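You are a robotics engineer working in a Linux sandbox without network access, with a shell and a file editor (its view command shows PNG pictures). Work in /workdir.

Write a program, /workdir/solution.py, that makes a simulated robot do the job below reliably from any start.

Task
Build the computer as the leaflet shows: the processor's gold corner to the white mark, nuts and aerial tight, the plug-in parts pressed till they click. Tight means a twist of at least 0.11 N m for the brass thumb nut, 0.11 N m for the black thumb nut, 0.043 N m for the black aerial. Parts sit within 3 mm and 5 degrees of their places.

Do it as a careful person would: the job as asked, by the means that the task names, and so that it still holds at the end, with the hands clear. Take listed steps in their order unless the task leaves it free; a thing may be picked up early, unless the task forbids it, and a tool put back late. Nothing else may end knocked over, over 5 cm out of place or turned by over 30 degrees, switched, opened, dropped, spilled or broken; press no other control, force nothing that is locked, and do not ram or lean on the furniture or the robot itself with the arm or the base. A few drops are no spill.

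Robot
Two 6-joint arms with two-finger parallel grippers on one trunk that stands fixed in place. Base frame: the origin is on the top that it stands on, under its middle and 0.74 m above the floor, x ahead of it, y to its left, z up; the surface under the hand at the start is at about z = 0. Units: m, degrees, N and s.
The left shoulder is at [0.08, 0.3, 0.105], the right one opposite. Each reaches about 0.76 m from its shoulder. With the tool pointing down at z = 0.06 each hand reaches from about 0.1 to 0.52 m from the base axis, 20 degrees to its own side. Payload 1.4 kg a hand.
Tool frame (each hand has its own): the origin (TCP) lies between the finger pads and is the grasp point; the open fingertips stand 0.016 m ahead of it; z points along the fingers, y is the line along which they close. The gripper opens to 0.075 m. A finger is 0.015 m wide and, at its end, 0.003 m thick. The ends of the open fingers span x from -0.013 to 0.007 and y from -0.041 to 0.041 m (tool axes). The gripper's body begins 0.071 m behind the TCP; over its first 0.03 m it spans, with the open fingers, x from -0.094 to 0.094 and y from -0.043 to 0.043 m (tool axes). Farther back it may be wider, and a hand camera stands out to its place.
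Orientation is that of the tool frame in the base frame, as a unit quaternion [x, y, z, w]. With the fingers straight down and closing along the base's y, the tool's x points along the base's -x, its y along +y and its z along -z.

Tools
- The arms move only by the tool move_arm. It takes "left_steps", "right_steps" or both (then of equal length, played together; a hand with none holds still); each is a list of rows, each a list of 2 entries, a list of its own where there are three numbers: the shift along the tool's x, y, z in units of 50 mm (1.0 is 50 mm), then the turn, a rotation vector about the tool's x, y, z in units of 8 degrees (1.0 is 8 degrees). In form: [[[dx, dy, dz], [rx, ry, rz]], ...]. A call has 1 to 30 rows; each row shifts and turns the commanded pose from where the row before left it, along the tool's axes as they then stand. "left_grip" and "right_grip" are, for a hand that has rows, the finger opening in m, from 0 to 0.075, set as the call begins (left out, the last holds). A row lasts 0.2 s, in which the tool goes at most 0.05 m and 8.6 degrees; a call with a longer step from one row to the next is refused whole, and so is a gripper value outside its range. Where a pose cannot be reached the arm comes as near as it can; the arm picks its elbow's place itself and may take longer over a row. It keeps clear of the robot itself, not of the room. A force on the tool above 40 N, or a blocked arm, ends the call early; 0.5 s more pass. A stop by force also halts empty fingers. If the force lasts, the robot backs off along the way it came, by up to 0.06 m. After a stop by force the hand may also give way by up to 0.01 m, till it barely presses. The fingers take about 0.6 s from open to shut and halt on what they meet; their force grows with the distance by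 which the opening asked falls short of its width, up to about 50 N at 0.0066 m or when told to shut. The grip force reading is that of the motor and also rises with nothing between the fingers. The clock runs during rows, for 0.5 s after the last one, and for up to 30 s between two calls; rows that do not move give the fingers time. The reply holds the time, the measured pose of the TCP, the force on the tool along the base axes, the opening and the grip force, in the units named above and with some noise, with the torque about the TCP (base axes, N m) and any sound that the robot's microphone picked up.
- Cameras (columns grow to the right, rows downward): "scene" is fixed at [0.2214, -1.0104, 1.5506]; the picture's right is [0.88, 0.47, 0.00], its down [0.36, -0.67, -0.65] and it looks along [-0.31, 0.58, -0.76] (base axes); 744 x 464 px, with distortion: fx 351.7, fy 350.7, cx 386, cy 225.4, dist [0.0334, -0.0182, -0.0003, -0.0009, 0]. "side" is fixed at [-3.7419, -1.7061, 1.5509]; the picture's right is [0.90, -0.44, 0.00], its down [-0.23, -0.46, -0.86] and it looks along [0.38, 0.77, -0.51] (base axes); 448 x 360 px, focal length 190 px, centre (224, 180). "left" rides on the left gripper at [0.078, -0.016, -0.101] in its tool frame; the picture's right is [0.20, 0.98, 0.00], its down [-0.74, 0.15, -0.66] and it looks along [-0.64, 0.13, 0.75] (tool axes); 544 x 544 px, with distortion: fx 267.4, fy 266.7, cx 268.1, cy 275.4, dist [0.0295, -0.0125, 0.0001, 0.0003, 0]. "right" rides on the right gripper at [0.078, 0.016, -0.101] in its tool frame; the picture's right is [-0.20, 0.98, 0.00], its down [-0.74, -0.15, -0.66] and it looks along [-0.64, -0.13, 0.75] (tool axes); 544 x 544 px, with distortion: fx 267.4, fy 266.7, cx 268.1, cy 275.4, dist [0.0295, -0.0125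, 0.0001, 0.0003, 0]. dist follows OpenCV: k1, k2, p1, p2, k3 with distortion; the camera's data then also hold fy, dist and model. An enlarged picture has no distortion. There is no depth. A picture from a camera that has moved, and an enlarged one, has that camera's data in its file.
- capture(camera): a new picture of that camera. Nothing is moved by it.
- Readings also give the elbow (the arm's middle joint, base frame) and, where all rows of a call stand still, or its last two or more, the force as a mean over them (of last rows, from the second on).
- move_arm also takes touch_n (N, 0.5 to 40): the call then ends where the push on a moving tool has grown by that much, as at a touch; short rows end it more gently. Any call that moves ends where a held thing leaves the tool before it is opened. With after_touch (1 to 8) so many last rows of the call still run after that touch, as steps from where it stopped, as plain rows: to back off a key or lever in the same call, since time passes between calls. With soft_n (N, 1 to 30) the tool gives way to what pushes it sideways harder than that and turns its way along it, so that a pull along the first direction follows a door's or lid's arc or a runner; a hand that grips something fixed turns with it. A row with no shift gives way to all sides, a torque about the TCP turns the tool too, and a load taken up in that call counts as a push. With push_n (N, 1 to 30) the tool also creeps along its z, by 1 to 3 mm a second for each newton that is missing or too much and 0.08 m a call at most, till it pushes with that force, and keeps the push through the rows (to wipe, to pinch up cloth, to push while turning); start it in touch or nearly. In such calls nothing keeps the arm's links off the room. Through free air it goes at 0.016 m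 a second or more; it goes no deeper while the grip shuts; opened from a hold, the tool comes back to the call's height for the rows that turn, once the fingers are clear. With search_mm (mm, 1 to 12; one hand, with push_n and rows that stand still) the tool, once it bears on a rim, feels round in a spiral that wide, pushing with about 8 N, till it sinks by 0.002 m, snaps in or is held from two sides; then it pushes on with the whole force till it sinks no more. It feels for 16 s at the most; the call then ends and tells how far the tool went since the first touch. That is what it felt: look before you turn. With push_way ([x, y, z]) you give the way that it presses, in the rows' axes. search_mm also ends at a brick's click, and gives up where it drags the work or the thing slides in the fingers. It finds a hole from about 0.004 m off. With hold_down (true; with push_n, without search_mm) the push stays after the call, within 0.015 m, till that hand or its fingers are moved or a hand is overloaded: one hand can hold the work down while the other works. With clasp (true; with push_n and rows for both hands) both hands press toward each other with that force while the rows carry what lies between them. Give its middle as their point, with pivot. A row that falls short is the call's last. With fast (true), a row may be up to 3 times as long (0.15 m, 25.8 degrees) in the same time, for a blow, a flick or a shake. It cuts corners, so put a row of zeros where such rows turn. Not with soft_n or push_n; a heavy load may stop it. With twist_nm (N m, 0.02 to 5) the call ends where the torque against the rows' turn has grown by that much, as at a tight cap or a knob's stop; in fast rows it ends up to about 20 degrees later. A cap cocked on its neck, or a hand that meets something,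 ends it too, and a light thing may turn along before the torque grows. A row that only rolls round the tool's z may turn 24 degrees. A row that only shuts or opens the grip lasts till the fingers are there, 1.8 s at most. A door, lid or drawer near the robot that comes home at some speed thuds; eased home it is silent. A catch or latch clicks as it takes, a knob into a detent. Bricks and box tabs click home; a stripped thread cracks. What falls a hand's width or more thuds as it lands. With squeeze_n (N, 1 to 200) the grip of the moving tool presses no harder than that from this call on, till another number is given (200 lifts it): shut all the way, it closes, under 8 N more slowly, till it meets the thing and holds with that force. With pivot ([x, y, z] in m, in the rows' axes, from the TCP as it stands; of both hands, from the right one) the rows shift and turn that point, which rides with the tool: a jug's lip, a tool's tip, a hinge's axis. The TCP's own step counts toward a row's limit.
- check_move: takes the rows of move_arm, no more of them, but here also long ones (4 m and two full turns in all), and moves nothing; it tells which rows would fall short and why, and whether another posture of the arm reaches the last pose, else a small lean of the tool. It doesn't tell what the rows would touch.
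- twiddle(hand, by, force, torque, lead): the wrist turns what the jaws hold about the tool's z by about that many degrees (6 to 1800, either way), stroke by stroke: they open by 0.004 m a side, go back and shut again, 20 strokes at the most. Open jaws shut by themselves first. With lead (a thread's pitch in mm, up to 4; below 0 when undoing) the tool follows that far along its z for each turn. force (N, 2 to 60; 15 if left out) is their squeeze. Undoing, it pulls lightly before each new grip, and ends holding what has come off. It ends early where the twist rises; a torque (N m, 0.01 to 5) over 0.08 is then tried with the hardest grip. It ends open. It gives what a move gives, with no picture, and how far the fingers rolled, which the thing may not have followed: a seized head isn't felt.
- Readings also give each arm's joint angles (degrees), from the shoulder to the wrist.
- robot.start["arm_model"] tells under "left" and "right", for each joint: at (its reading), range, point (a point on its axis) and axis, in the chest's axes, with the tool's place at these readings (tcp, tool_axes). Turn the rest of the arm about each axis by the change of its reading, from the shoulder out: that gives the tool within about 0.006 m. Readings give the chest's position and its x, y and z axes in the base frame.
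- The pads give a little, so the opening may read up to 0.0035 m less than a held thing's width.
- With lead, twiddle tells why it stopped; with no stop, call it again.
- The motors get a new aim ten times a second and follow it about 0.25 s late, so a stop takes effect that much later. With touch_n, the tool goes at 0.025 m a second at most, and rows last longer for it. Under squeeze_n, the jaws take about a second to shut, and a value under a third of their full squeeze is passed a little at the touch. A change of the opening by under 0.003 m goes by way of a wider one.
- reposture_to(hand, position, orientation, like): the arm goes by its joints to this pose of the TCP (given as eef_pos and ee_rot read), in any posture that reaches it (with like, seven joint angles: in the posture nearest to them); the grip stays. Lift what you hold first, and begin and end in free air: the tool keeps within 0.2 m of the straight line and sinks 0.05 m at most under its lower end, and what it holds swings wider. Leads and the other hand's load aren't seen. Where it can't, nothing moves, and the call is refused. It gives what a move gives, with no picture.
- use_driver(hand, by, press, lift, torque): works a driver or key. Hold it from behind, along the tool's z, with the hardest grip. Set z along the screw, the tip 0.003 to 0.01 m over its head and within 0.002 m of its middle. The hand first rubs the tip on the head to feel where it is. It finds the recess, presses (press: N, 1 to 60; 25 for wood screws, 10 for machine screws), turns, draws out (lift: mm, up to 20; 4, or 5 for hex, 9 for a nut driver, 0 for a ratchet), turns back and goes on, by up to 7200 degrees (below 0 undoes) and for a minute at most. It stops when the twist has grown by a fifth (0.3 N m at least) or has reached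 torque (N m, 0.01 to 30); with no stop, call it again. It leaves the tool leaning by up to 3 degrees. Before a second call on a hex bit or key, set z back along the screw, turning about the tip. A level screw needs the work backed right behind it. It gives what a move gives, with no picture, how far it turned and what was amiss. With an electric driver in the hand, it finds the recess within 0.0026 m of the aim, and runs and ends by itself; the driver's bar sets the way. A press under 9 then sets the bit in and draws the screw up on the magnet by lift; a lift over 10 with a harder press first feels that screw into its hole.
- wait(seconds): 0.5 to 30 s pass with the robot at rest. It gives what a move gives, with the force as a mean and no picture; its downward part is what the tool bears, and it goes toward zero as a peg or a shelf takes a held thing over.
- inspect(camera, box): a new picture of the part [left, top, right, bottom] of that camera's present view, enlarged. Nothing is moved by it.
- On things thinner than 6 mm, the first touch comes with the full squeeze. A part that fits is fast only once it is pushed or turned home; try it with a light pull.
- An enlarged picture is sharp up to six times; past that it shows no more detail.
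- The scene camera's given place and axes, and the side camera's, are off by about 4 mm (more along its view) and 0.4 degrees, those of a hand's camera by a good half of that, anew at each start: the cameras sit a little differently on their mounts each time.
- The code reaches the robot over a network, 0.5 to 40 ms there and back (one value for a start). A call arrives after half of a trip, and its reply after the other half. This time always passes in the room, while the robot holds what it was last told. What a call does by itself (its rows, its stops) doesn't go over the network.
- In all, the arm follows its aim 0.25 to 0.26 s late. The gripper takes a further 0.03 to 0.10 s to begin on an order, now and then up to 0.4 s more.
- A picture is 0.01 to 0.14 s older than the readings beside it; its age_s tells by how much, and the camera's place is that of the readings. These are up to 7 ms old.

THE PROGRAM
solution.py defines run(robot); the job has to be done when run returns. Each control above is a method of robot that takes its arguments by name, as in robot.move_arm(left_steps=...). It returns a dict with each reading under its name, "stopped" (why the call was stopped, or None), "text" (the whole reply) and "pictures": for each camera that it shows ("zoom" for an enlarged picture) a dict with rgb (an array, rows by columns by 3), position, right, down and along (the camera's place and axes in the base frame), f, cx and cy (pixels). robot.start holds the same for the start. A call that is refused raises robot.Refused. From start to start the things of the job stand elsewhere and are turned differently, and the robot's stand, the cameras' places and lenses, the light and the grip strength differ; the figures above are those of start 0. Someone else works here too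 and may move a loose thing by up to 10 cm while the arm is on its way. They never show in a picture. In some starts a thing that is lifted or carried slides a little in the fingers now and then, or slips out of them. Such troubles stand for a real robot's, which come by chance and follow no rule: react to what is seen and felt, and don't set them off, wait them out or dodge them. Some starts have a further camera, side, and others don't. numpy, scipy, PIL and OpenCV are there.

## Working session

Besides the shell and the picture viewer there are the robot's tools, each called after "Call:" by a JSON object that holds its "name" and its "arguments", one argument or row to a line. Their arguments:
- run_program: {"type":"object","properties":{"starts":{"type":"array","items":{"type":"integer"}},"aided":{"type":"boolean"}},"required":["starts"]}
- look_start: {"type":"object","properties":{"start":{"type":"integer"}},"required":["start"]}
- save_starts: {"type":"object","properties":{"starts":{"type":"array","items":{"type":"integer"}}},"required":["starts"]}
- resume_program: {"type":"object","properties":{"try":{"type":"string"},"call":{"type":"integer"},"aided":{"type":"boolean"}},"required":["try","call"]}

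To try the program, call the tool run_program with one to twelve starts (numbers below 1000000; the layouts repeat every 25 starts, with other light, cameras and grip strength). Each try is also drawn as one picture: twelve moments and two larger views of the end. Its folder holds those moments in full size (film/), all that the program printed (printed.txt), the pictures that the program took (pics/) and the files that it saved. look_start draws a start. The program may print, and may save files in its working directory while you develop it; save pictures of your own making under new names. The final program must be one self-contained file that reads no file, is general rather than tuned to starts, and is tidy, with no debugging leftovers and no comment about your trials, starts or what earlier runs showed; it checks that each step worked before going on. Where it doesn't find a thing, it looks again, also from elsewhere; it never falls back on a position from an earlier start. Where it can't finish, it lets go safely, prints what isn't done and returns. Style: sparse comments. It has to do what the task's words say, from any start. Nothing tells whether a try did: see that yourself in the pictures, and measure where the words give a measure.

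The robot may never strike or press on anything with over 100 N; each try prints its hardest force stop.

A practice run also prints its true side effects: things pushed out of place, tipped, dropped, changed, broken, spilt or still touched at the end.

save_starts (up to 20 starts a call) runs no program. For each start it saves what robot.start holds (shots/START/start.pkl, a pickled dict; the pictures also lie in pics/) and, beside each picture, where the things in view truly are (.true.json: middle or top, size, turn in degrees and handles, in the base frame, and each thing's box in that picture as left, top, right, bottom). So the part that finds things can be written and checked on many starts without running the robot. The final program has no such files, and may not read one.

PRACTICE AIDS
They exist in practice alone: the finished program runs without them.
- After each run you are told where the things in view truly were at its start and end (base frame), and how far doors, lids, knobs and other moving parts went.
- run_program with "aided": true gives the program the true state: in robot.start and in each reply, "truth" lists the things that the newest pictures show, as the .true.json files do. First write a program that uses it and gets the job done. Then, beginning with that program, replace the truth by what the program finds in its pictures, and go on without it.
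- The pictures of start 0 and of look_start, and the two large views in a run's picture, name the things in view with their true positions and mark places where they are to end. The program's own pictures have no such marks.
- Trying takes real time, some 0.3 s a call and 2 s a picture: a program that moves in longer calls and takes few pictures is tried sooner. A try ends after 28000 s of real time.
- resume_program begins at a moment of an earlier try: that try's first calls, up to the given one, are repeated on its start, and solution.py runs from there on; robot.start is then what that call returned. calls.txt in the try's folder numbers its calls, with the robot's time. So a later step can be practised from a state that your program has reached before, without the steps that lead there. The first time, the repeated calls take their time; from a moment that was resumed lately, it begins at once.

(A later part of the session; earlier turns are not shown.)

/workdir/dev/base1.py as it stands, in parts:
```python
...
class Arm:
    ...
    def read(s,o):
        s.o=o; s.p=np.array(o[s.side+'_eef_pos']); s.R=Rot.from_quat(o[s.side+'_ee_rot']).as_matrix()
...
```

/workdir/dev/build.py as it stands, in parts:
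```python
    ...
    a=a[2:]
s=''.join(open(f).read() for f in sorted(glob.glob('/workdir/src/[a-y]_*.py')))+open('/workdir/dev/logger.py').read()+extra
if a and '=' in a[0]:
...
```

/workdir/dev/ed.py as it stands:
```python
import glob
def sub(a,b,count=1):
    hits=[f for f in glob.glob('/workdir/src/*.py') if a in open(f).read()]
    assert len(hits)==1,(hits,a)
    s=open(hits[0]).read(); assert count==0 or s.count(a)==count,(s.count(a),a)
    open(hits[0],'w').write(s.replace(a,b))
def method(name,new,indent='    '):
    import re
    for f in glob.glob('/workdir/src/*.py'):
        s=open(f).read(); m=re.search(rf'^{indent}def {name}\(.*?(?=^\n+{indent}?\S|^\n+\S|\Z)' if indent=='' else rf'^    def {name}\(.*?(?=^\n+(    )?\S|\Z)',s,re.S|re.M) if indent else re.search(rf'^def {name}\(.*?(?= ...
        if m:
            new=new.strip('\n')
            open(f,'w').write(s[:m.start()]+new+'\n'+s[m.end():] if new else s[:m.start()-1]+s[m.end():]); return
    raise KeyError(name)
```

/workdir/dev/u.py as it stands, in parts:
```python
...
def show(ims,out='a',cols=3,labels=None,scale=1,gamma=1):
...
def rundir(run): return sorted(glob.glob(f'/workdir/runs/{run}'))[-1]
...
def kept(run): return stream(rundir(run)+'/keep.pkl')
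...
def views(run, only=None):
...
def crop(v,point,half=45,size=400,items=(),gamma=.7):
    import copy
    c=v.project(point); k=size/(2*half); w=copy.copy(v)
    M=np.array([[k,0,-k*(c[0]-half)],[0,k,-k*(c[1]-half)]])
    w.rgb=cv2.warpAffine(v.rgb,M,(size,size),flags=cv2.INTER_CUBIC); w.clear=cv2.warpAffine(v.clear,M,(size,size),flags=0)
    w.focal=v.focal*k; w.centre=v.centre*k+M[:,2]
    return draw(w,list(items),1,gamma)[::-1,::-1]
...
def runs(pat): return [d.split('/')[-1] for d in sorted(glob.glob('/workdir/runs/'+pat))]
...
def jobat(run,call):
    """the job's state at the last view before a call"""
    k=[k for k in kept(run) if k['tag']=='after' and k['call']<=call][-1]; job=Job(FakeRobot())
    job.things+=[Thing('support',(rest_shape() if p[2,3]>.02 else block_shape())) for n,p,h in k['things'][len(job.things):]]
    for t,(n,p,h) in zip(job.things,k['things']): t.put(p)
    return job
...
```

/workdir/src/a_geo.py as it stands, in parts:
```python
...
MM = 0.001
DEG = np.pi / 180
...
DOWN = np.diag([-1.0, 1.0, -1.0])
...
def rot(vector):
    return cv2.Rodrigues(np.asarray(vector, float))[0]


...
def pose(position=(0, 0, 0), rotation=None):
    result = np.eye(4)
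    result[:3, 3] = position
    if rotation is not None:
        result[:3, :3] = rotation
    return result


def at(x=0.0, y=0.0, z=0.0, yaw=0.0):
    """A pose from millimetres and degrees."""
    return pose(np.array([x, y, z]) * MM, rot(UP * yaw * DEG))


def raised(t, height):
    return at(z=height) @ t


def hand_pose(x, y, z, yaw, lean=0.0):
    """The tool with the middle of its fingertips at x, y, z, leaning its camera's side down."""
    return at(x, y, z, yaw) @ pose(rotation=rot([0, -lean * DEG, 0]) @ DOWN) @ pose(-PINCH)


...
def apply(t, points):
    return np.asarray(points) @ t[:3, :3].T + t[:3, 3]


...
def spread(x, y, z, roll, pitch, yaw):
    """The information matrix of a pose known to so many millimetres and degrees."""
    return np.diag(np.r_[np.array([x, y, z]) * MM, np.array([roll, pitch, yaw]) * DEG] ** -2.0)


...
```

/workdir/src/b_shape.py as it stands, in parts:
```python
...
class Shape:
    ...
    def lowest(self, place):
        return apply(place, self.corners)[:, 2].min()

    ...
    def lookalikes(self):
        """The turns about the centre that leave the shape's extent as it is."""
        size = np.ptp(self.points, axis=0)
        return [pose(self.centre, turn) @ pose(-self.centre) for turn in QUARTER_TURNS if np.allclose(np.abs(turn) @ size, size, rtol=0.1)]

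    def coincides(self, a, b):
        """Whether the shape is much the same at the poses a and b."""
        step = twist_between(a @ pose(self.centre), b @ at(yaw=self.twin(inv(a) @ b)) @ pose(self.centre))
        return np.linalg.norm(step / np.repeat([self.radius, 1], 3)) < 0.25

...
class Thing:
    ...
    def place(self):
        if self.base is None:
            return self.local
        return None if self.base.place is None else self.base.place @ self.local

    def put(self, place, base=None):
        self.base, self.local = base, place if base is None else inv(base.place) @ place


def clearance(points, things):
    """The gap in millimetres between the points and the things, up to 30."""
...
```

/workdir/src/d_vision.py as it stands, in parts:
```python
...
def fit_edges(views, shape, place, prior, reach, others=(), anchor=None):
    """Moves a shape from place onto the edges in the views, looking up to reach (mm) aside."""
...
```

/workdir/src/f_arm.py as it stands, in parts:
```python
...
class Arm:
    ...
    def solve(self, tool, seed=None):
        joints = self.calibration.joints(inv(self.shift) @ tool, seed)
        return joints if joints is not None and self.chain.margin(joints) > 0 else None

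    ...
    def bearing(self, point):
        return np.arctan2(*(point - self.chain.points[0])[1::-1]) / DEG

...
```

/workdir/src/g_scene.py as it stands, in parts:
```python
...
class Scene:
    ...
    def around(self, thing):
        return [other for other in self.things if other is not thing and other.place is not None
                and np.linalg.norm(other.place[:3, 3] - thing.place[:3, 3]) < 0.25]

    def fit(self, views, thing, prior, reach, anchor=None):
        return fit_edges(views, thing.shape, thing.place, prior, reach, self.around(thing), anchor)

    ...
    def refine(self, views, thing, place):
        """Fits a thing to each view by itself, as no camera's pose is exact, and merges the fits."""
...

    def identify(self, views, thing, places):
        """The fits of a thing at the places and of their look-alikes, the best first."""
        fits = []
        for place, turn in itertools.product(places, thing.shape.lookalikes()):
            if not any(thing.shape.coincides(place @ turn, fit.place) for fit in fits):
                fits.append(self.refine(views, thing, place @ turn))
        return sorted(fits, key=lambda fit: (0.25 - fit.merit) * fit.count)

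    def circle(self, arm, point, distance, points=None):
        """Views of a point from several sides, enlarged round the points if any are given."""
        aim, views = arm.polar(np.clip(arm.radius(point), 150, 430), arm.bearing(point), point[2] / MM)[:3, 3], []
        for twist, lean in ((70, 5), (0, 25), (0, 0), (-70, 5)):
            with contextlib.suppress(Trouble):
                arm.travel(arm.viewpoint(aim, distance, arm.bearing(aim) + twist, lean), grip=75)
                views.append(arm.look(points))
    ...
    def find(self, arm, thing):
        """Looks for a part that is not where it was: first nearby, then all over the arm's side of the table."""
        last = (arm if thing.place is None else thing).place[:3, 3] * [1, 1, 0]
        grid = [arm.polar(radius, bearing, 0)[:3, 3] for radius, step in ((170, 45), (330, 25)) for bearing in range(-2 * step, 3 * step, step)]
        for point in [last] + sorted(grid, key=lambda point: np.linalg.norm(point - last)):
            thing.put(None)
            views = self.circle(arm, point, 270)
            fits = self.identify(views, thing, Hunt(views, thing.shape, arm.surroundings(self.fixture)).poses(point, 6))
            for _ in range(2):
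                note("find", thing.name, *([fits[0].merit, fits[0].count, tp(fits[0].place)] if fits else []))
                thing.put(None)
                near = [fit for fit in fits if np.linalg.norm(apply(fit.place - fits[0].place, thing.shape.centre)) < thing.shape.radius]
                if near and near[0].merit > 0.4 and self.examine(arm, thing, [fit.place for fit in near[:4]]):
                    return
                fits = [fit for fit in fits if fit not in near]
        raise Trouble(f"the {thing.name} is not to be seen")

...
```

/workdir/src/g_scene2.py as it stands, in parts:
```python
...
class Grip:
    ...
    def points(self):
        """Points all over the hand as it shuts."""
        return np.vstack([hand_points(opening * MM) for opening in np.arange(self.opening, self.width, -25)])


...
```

View /workdir/tmp/a.png

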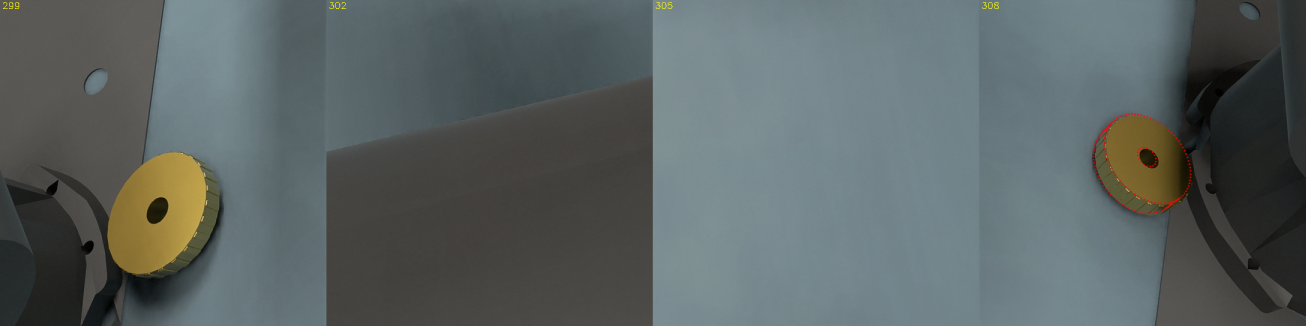

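```bash
cd /workdir; grep -n "def centre" -A3 src/b_shape.py; python - <<'E'
import sys; sys.path.insert(0,'/workdir/dev')
from ed import *
sub('''            if not any(thing.shape.coincides(place @ turn, fit.place) for fit in fits):
                fits.append(self.refine(views, thing, place @ turn))
''','''            guess = raised(place @ turn, max(-thing.shape.lowest(place @ turn) / MM, 0))
            if not any(thing.shape.coincides(guess, fit.place) for fit in fits):
                fits.append(self.refine(views, thing, guess))
''')
E
cat > dev/t_exam.py <<'E'
from u import *
import re,sys
for r in runs(sys.argv[1]):
    L=open(rundir(r)+'/log.txt').read(); ks=[k['call'] for k in kept(r) if k['tag']=='view']
    for m in re.finditer(r'\[(\d+)\] examine (.*?) ([\d.]+) \d+ \((.*?)\)\n\[\d+\] TRUE .*?tilt (\d+)',L):
        c=int(m[1]); p=np.array(m[4].split(),float); P=pose(p[:3]*MM,rot(p[3:]*DEG))
        if m[5] in ('90',) : continue
        job=jobat(r,c); vs=views(r,[k for k in ks if k<=c][-4:])
        th=min([t for t in job.things if t.name==m[2]],key=lambda t:0 if t.place is None else np.linalg.norm((t.place-P)[:3,3]))
        fits=job.identify(vs,th,[P])
        print(r[-3:],c,m[2],'true',m[5],[(round(float(np.arccos(f.place[2,2]*.99999)/DEG)),round(float(f.merit),2),int(f.count),round(float(th.shape.lowest(f.place)/MM),1)) for f in fits[:3]])
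E
cd dev; python t_exam.py '039_*'
```

```text
90:    def centre(self):
91-        return (self.points.min(0) + self.points.max(0)) / 2
92-
93-    @property
101 113 brass nut true 53 [(54, 0.74, 748, 0.9), (127, 0.42, 955, 1.3), (120, 0.21, 945, -0.6)]
101 162 brass nut true 0 [(1, 0.86, 662, -0.2), (179, 0.51, 995, 4.8), (179, 0.51, 993, 4.8)]
101 345 brass nut true 0 [(0, 0.84, 661, 0.1), (180, 0.51, 994, 5.1), (180, 0.5, 992, 5.1)]
101 446 black nut true 180 [(178, 0.57, 993, 1.9), (2, 0.66, 662, -3.3), (2, 0.65, 662, -3.3)]
101 579 black nut true 0 [(0, 0.74, 661, 0.3), (179, 0.43, 993, 5.6), (179, 0.43, 995, 5.6)]
101 653 black nut true 180 [(179, 0.59, 992, 0.6), (0, 0.71, 661, -5.2), (1, 0.71, 661, -4.9)]
101 784 black nut true 0 [(1, 0.73, 661, 0.0), (179, 0.43, 992, 5.1), (179, 0.43, 992, 5.1)]
104 118 brass nut true 180 [(0, 0.74, 661, -6.5), (0, 0.74, 661, -6.5), (0, 0.74, 661, -6.5)]
104 219 brass nut true 53 [(53, 0.78, 703, 0.1), (127, 0.46, 975, -0.1), (127, 0.46, 971, -0.1)]
104 268 brass nut true 0 [(0, 0.85, 660, -0.2), (179, 0.51, 994, 4.9), (180, 0.5, 994, 4.9)]
104 451 black nut true 0 [(1, 0.78, 661, 0.8), (177, 0.45, 992, 6.4), (177, 0.45, 991, 6.4)]
104 668 black nut true 0 [(1, 0.72, 662, -0.5), (178, 0.4, 993, 5.2), (178, 0.4, 994, 5.1)]
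109 114 brass nut true 180 [(178, 0.64, 990, 1.4), (1, 0.66, 680, -4.3), (1, 0.66, 682, -4.3)]
109 308 brass nut true 0 [(1, 0.75, 332, 0.4), (180, 0.46, 497, 5.4), (180, 0.45, 498, 5.3)]
109 414 black nut true 0 [(1, 0.73, 661, 0.6), (179, 0.4, 993, 6.3), (179, 0.39, 992, 6.3)]
109 487 black nut true 180 [(179, 0.57, 991, 1.6), (1, 0.66, 661, -4.5), (1, 0.66, 661, -4.5)]
109 590 black nut true 0 [(0, 0.74, 661, 0.6), (179, 0.42, 992, 5.7), (179, 0.42, 993, 5.7)]
207 140 brass nut true 180 [(1, 0.72, 661, -6.3), (1, 0.72, 662, -6.4), (1, 0.71, 661, -6.5)]
207 249 brass nut true 53 [(53, 0.71, 688, -0.1), (128, 0.43, 977, -0.8), (128, 0.42, 981, -0.7)]
207 310 brass nut true 0 [(0, 0.86, 661, 0.6), (180, 0.51, 995, 5.7), (180, 0.51, 993, 5.7)]
207 546 black nut true 0 [(0, 0.74, 661, 1.0), (180, 0.42, 992, 6.4), (179, 0.41, 993, 6.5)]
207 619 black nut true 180 [(1, 0.67, 599, 3.1), (1, 0.66, 597, 3.2), (1, 0.66, 595, 3.2)]
207 769 black nut true 0 [(0, 0.73, 661, 0.2), (179, 0.42, 993, 5.8), (179, 0.42, 990, 5.8)]
```

```bash
cd /workdir; ./py <<'E'
ims=[]
for r,c,name,P in (('039_start104',118,'brass nut',(220.61,-271.07,13.5)),('039_start101',653,'black nut',(209.87,-342.47,15.6))):
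    ks=[k['call'] for k in kept(r) if k['tag']=='view']; vs=views(r,[k for k in ks if k<=c][-4:])
    T=at(*P)@pose(rotation=DOWN)
    for v in vs:
        f=fit_edges([v],SHAPES[name],T,spread(3,3,1,.3,.3,.3),4)
        ims.append(crop(v,apply(f.place,SHAPES[name].centre),110,320,[(SHAPES[name],f.place)])); print(round(f.merit,2),round(f.share,2),end='; ')
show(ims,cols=4)
E
```

```text
0.52 0.73; 0.5 0.68; 0.48 0.64; 0.48 0.66; 0.65 0.79; 0.54 0.71; 0.52 0.7; 0.61 0.73; 
```

View /workdir/tmp/a.png

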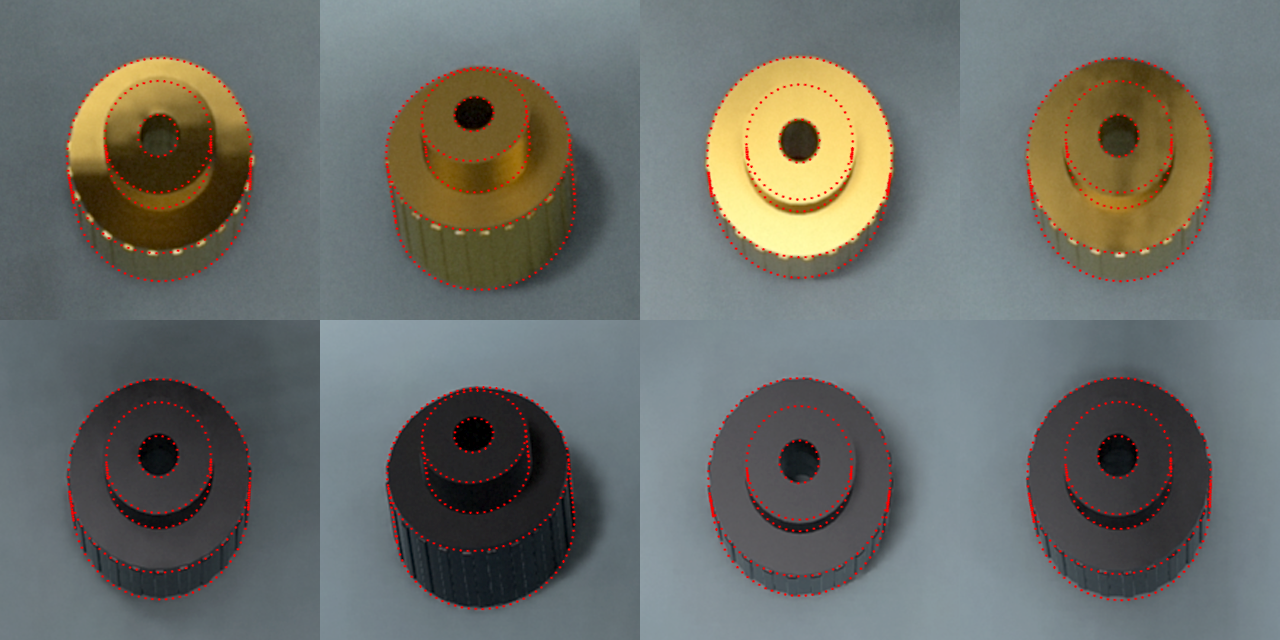

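```bash
cd /workdir; python - <<'E'
import sys; sys.path.insert(0,'/workdir/dev')
from ed import *
method('identify','''    def identify(self, views, thing, places):
        """The fits of a thing at the places and of their look-alikes, the best first."""
        def evidence(fit):
            thing.put(fit.place)
            sunk = -min(thing.shape.lowest(fit.place) / MM, clearance(apply(fit.place, thing.shape.corners), self.around(thing)))
            return (fit.merit - 0.2 - 0.04 * np.clip(sunk - 1.5, 0, 5)) * fit.count

        fits = []
        for place, turn in itertools.product(places, thing.shape.lookalikes()):
            guess = raised(place @ turn, max(-thing.shape.lowest(place @ turn) / MM, 0))
            if not any(thing.shape.coincides(guess, fit.place) for fit in fits):
                fits.append(self.refine(views, thing, guess))
        return sorted(fits, key=evidence, reverse=True)
''')
E
cd dev; python t_exam.py '039_*'; cat t_ident.py t_find.py
```

```text
101 113 brass nut true 53 [(54, 0.74, 748, 0.9), (127, 0.42, 955, 1.3), (120, 0.21, 945, -0.6)]
101 162 brass nut true 0 [(1, 0.86, 662, -0.2), (179, 0.51, 995, 4.8), (179, 0.51, 993, 4.8)]
101 345 brass nut true 0 [(0, 0.84, 661, 0.1), (180, 0.51, 994, 5.1), (180, 0.5, 992, 5.1)]
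101 446 black nut true 180 [(178, 0.57, 993, 1.9), (2, 0.66, 662, -3.3), (2, 0.65, 661, -3.2)]
101 579 black nut true 0 [(0, 0.74, 661, 0.3), (179, 0.43, 993, 5.6), (179, 0.43, 995, 5.6)]
101 653 black nut true 180 [(179, 0.59, 992, 0.6), (1, 0.71, 661, -4.9), (1, 0.7, 659, -4.9)]
101 784 black nut true 0 [(1, 0.73, 661, 0.0), (179, 0.43, 992, 5.1), (179, 0.43, 992, 5.1)]
104 118 brass nut true 180 [(178, 0.55, 993, -1.0), (0, 0.74, 661, -6.5), (0, 0.74, 661, -6.5)]
104 219 brass nut true 53 [(53, 0.78, 703, 0.1), (127, 0.46, 975, -0.1), (127, 0.46, 971, -0.1)]
104 268 brass nut true 0 [(0, 0.85, 660, -0.2), (179, 0.51, 994, 4.9), (180, 0.5, 994, 4.9)]
104 451 black nut true 0 [(1, 0.78, 661, 0.8), (177, 0.45, 992, 6.4), (177, 0.45, 991, 6.4)]
104 668 black nut true 0 [(1, 0.72, 662, -0.5), (178, 0.4, 993, 5.2), (178, 0.4, 994, 5.1)]
109 114 brass nut true 180 [(178, 0.64, 990, 1.4), (1, 0.66, 680, -4.3), (1, 0.66, 682, -4.3)]
109 308 brass nut true 0 [(1, 0.75, 332, 0.4), (180, 0.46, 497, 5.4), (180, 0.45, 498, 5.3)]
109 414 black nut true 0 [(1, 0.73, 661, 0.6), (179, 0.4, 993, 6.3), (179, 0.39, 992, 6.3)]
109 487 black nut true 180 [(179, 0.57, 991, 1.6), (1, 0.66, 661, -4.5), (1, 0.66, 661, -4.5)]
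109 590 black nut true 0 [(0, 0.74, 661, 0.6), (179, 0.42, 992, 5.7), (179, 0.42, 993, 5.7)]
207 140 brass nut true 180 [(179, 0.53, 990, -0.3), (1, 0.72, 661, -6.3), (1, 0.72, 662, -6.4)]
207 249 brass nut true 53 [(53, 0.71, 688, -0.1), (128, 0.43, 977, -0.8), (128, 0.42, 981, -0.7)]
207 310 brass nut true 0 [(0, 0.86, 661, 0.6), (180, 0.51, 995, 5.7), (180, 0.51, 995, 5.7)]
207 546 black nut true 0 [(0, 0.74, 661, 1.0), (180, 0.42, 992, 6.4), (179, 0.41, 993, 6.5)]
207 619 black nut true 180 [(179, 0.5, 937, 9.1), (1, 0.67, 599, 3.1), (1, 0.66, 597, 3.2)]
207 769 black nut true 0 [(0, 0.73, 661, 0.2), (179, 0.42, 993, 5.8), (179, 0.42, 990, 5.8)]
from u import *
import sys,time
D=pickle.load(open("/workdir/tmp/drops.pkl","rb")); k=int(sys.argv[1])
sc=Scene(FakeRobot())
for i,P in pickle.load(open(f'/workdir/tmp/hunt{k}.pkl','rb')):
    if len(sys.argv)>2 and str(i) not in sys.argv[2:]: continue
    d=D[i]; vs=views(d['run'],d['calls']); S=SHAPES[d['name']]
    sc.things[:]=[Thing(n,SHAPES[n],local=p) for n,p,h in vs[0].things if p is not None and n in SHAPES and n!='robot']
    th=Thing(d['name'],S); t=time.time()
    R=sc.identify(vs,th,P[:4]); 
    f=lambda r:f"{np.linalg.norm(apply(r.place,S.centre)-d['centre'])*1000:.0f}mm {np.arccos(r.place[2,2].clip(-1,1))/DEG:.0f}deg m{r.merit:.2f} n{r.count}"
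    ok=lambda r:np.linalg.norm(apply(r.place,S.centre)-d['centre'])<.012 and abs(np.arccos(r.place[2,2].clip(-1,1))/DEG-d['tilt'])<8
    other=next((r for r in R if ok(r)!=ok(R[0])),None)
    print(i,d['name'][:7],d['tilt'],'OK' if ok(R[0]) else 'BAD',f(R[0]),'|',other and f(other),round(time.time()-t),flush=True)
from u import *
import sys,time
D=pickle.load(open("/workdir/tmp/drops.pkl","rb")); k=int(sys.argv[1])
sc=Scene(FakeRobot()); sel=[(i,d) for i,d in enumerate(D) if str(i) in sys.argv[2:] or any(w in d['name'] for w in sys.argv[2:])]
for i,d in sel[k::2]:
    vs=views(d['run'],d['calls']); S=SHAPES[d['name']]
    sc.things[:]=[Thing(n,SHAPES[n],local=p) for n,p,h in vs[0].things if p is not None and n in SHAPES and n!='robot']
    th=Thing(d['name'],S); t=time.time(); P=Hunt(vs,S,sc.things).poses(d['p'],6); t1=time.time()
    R=sc.identify(vs,th,P); pickle.dump([r.place for r in R],open(f'/workdir/tmp/found{i}.pkl','wb'))
    f=lambda r:f"{np.linalg.norm(apply(r.place,S.centre)-d['centre'])*1000:.0f}mm {np.arccos(r.place[2,2].clip(-1,1))/DEG:.0f}deg m{r.merit:.2f} n{r.count}"
    ok=lambda r:np.linalg.norm(apply(r.place,S.centre)-d['centre'])<.012 and abs(np.arccos(r.place[2,2].clip(-1,1))/DEG-d['tilt'])<8
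    other=next((r for r in R if ok(r)!=ok(R[0])),None)
    print(i,d['name'][:7],d['tilt'],'OK' if ok(R[0]) else 'BAD',f(R[0]),'|',other and f(other),round(t1-t),round(time.time()-t1),flush=True)
```

```bash
cd /workdir; python - <<'E'
import sys; sys.path.insert(0,'/workdir/dev')
from ed import *
sub('if near and near[0].merit > 0.4 and self.examine','if any(fit.merit > 0.4 for fit in near) and self.examine')
E
cd dev; (timeout 550 python t_ident.py 0 > ../tmp/i0.txt & timeout 550 python t_ident.py 1 > ../tmp/i1.txt; wait); cat ../tmp/i?.txt | grep -c OK; grep -h BAD ../tmp/i?.txt
```

```text
57
22 brass n 90 BAD 201mm 3deg m0.86 n281 | None 11
34 memory  0 BAD 6mm 15deg m0.70 n686 | None 2
46 disk 90 BAD 248mm 50deg m0.37 n785 | None 7
7 disk 90 BAD 145mm 93deg m0.62 n1360 | None 6
47 aerial 99 BAD 50mm 22deg m0.42 n559 | None 3
57 black n 53 BAD 227mm 145deg m0.49 n662 | None 8
59 process 180 BAD 211mm 172deg m0.58 n568 | 3mm 177deg m0.78 n333 9
61 network 87 BAD 220mm 158deg m0.57 n1179 | None 10
63 black n 90 BAD 138mm 91deg m0.54 n648 | None 7
```

```bash
cd /workdir; sed -n '/^def fixture_shape/,/^$/p' src/c_things.py; grep -h "examine brass" runs/0*_start28/log.txt | tail -2; ./py <<'E'
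job=jobat('039_start109',310); arm=job.left
print(arm.chain.points[0], job.right.chain.points[0])
for p in ((105,-284),(110,-330),(130,-300)):
  P=np.array([*p,14])*MM
  print(p,[(lean,tw_) for lean in (20,30,35,40,45,50) for tw_ in (-60,-30,0,30,60) if arm.solve(hand_pose(*p,14,arm.bearing(P)+tw_,lean)) is not None and arm.solve(hand_pose(*p,60,arm.bearing(P)+tw_,lean)) is not None])
E
```

```text
def fixture_shape():
    """The robot's own pole and the feet of its arms."""
    shape = Shape(20).rod(0, 0, 52, 0, 500)
    for y in (-300, 300):
        shape.rod(60, y, 45, 0, 145).box(60, y, 72, 200, 0, 1)
    return shape

[312] examine brass nut 0.27 345 (387.25 -310.84 26.6 -60.47 22.57 -111.69)
[336] examine brass nut 0.58 317 (132.56 -407.01 -2.55 -2.8 -1.12 46.42)
[0.06  0.3   0.064] [ 0.06  -0.3    0.064]
(105, -284) [(35, -30), (35, 0), (35, 30), (40, -30), (40, 0), (40, 30), (45, -30), (45, 0), (45, 30), (50, -30), (50, 0), (50, 30)]
(110, -330) [(45, 0), (50, -30), (50, 0), (50, 30)]
(130, -300) [(35, 0), (40, -30), (40, 0), (40, 30), (45, -30), (45, 0), (45, 30), (50, -30), (50, 0), (50, 30)]
```

```bash
cd /workdir; python dev/build.py
```

```text
(no output)
```

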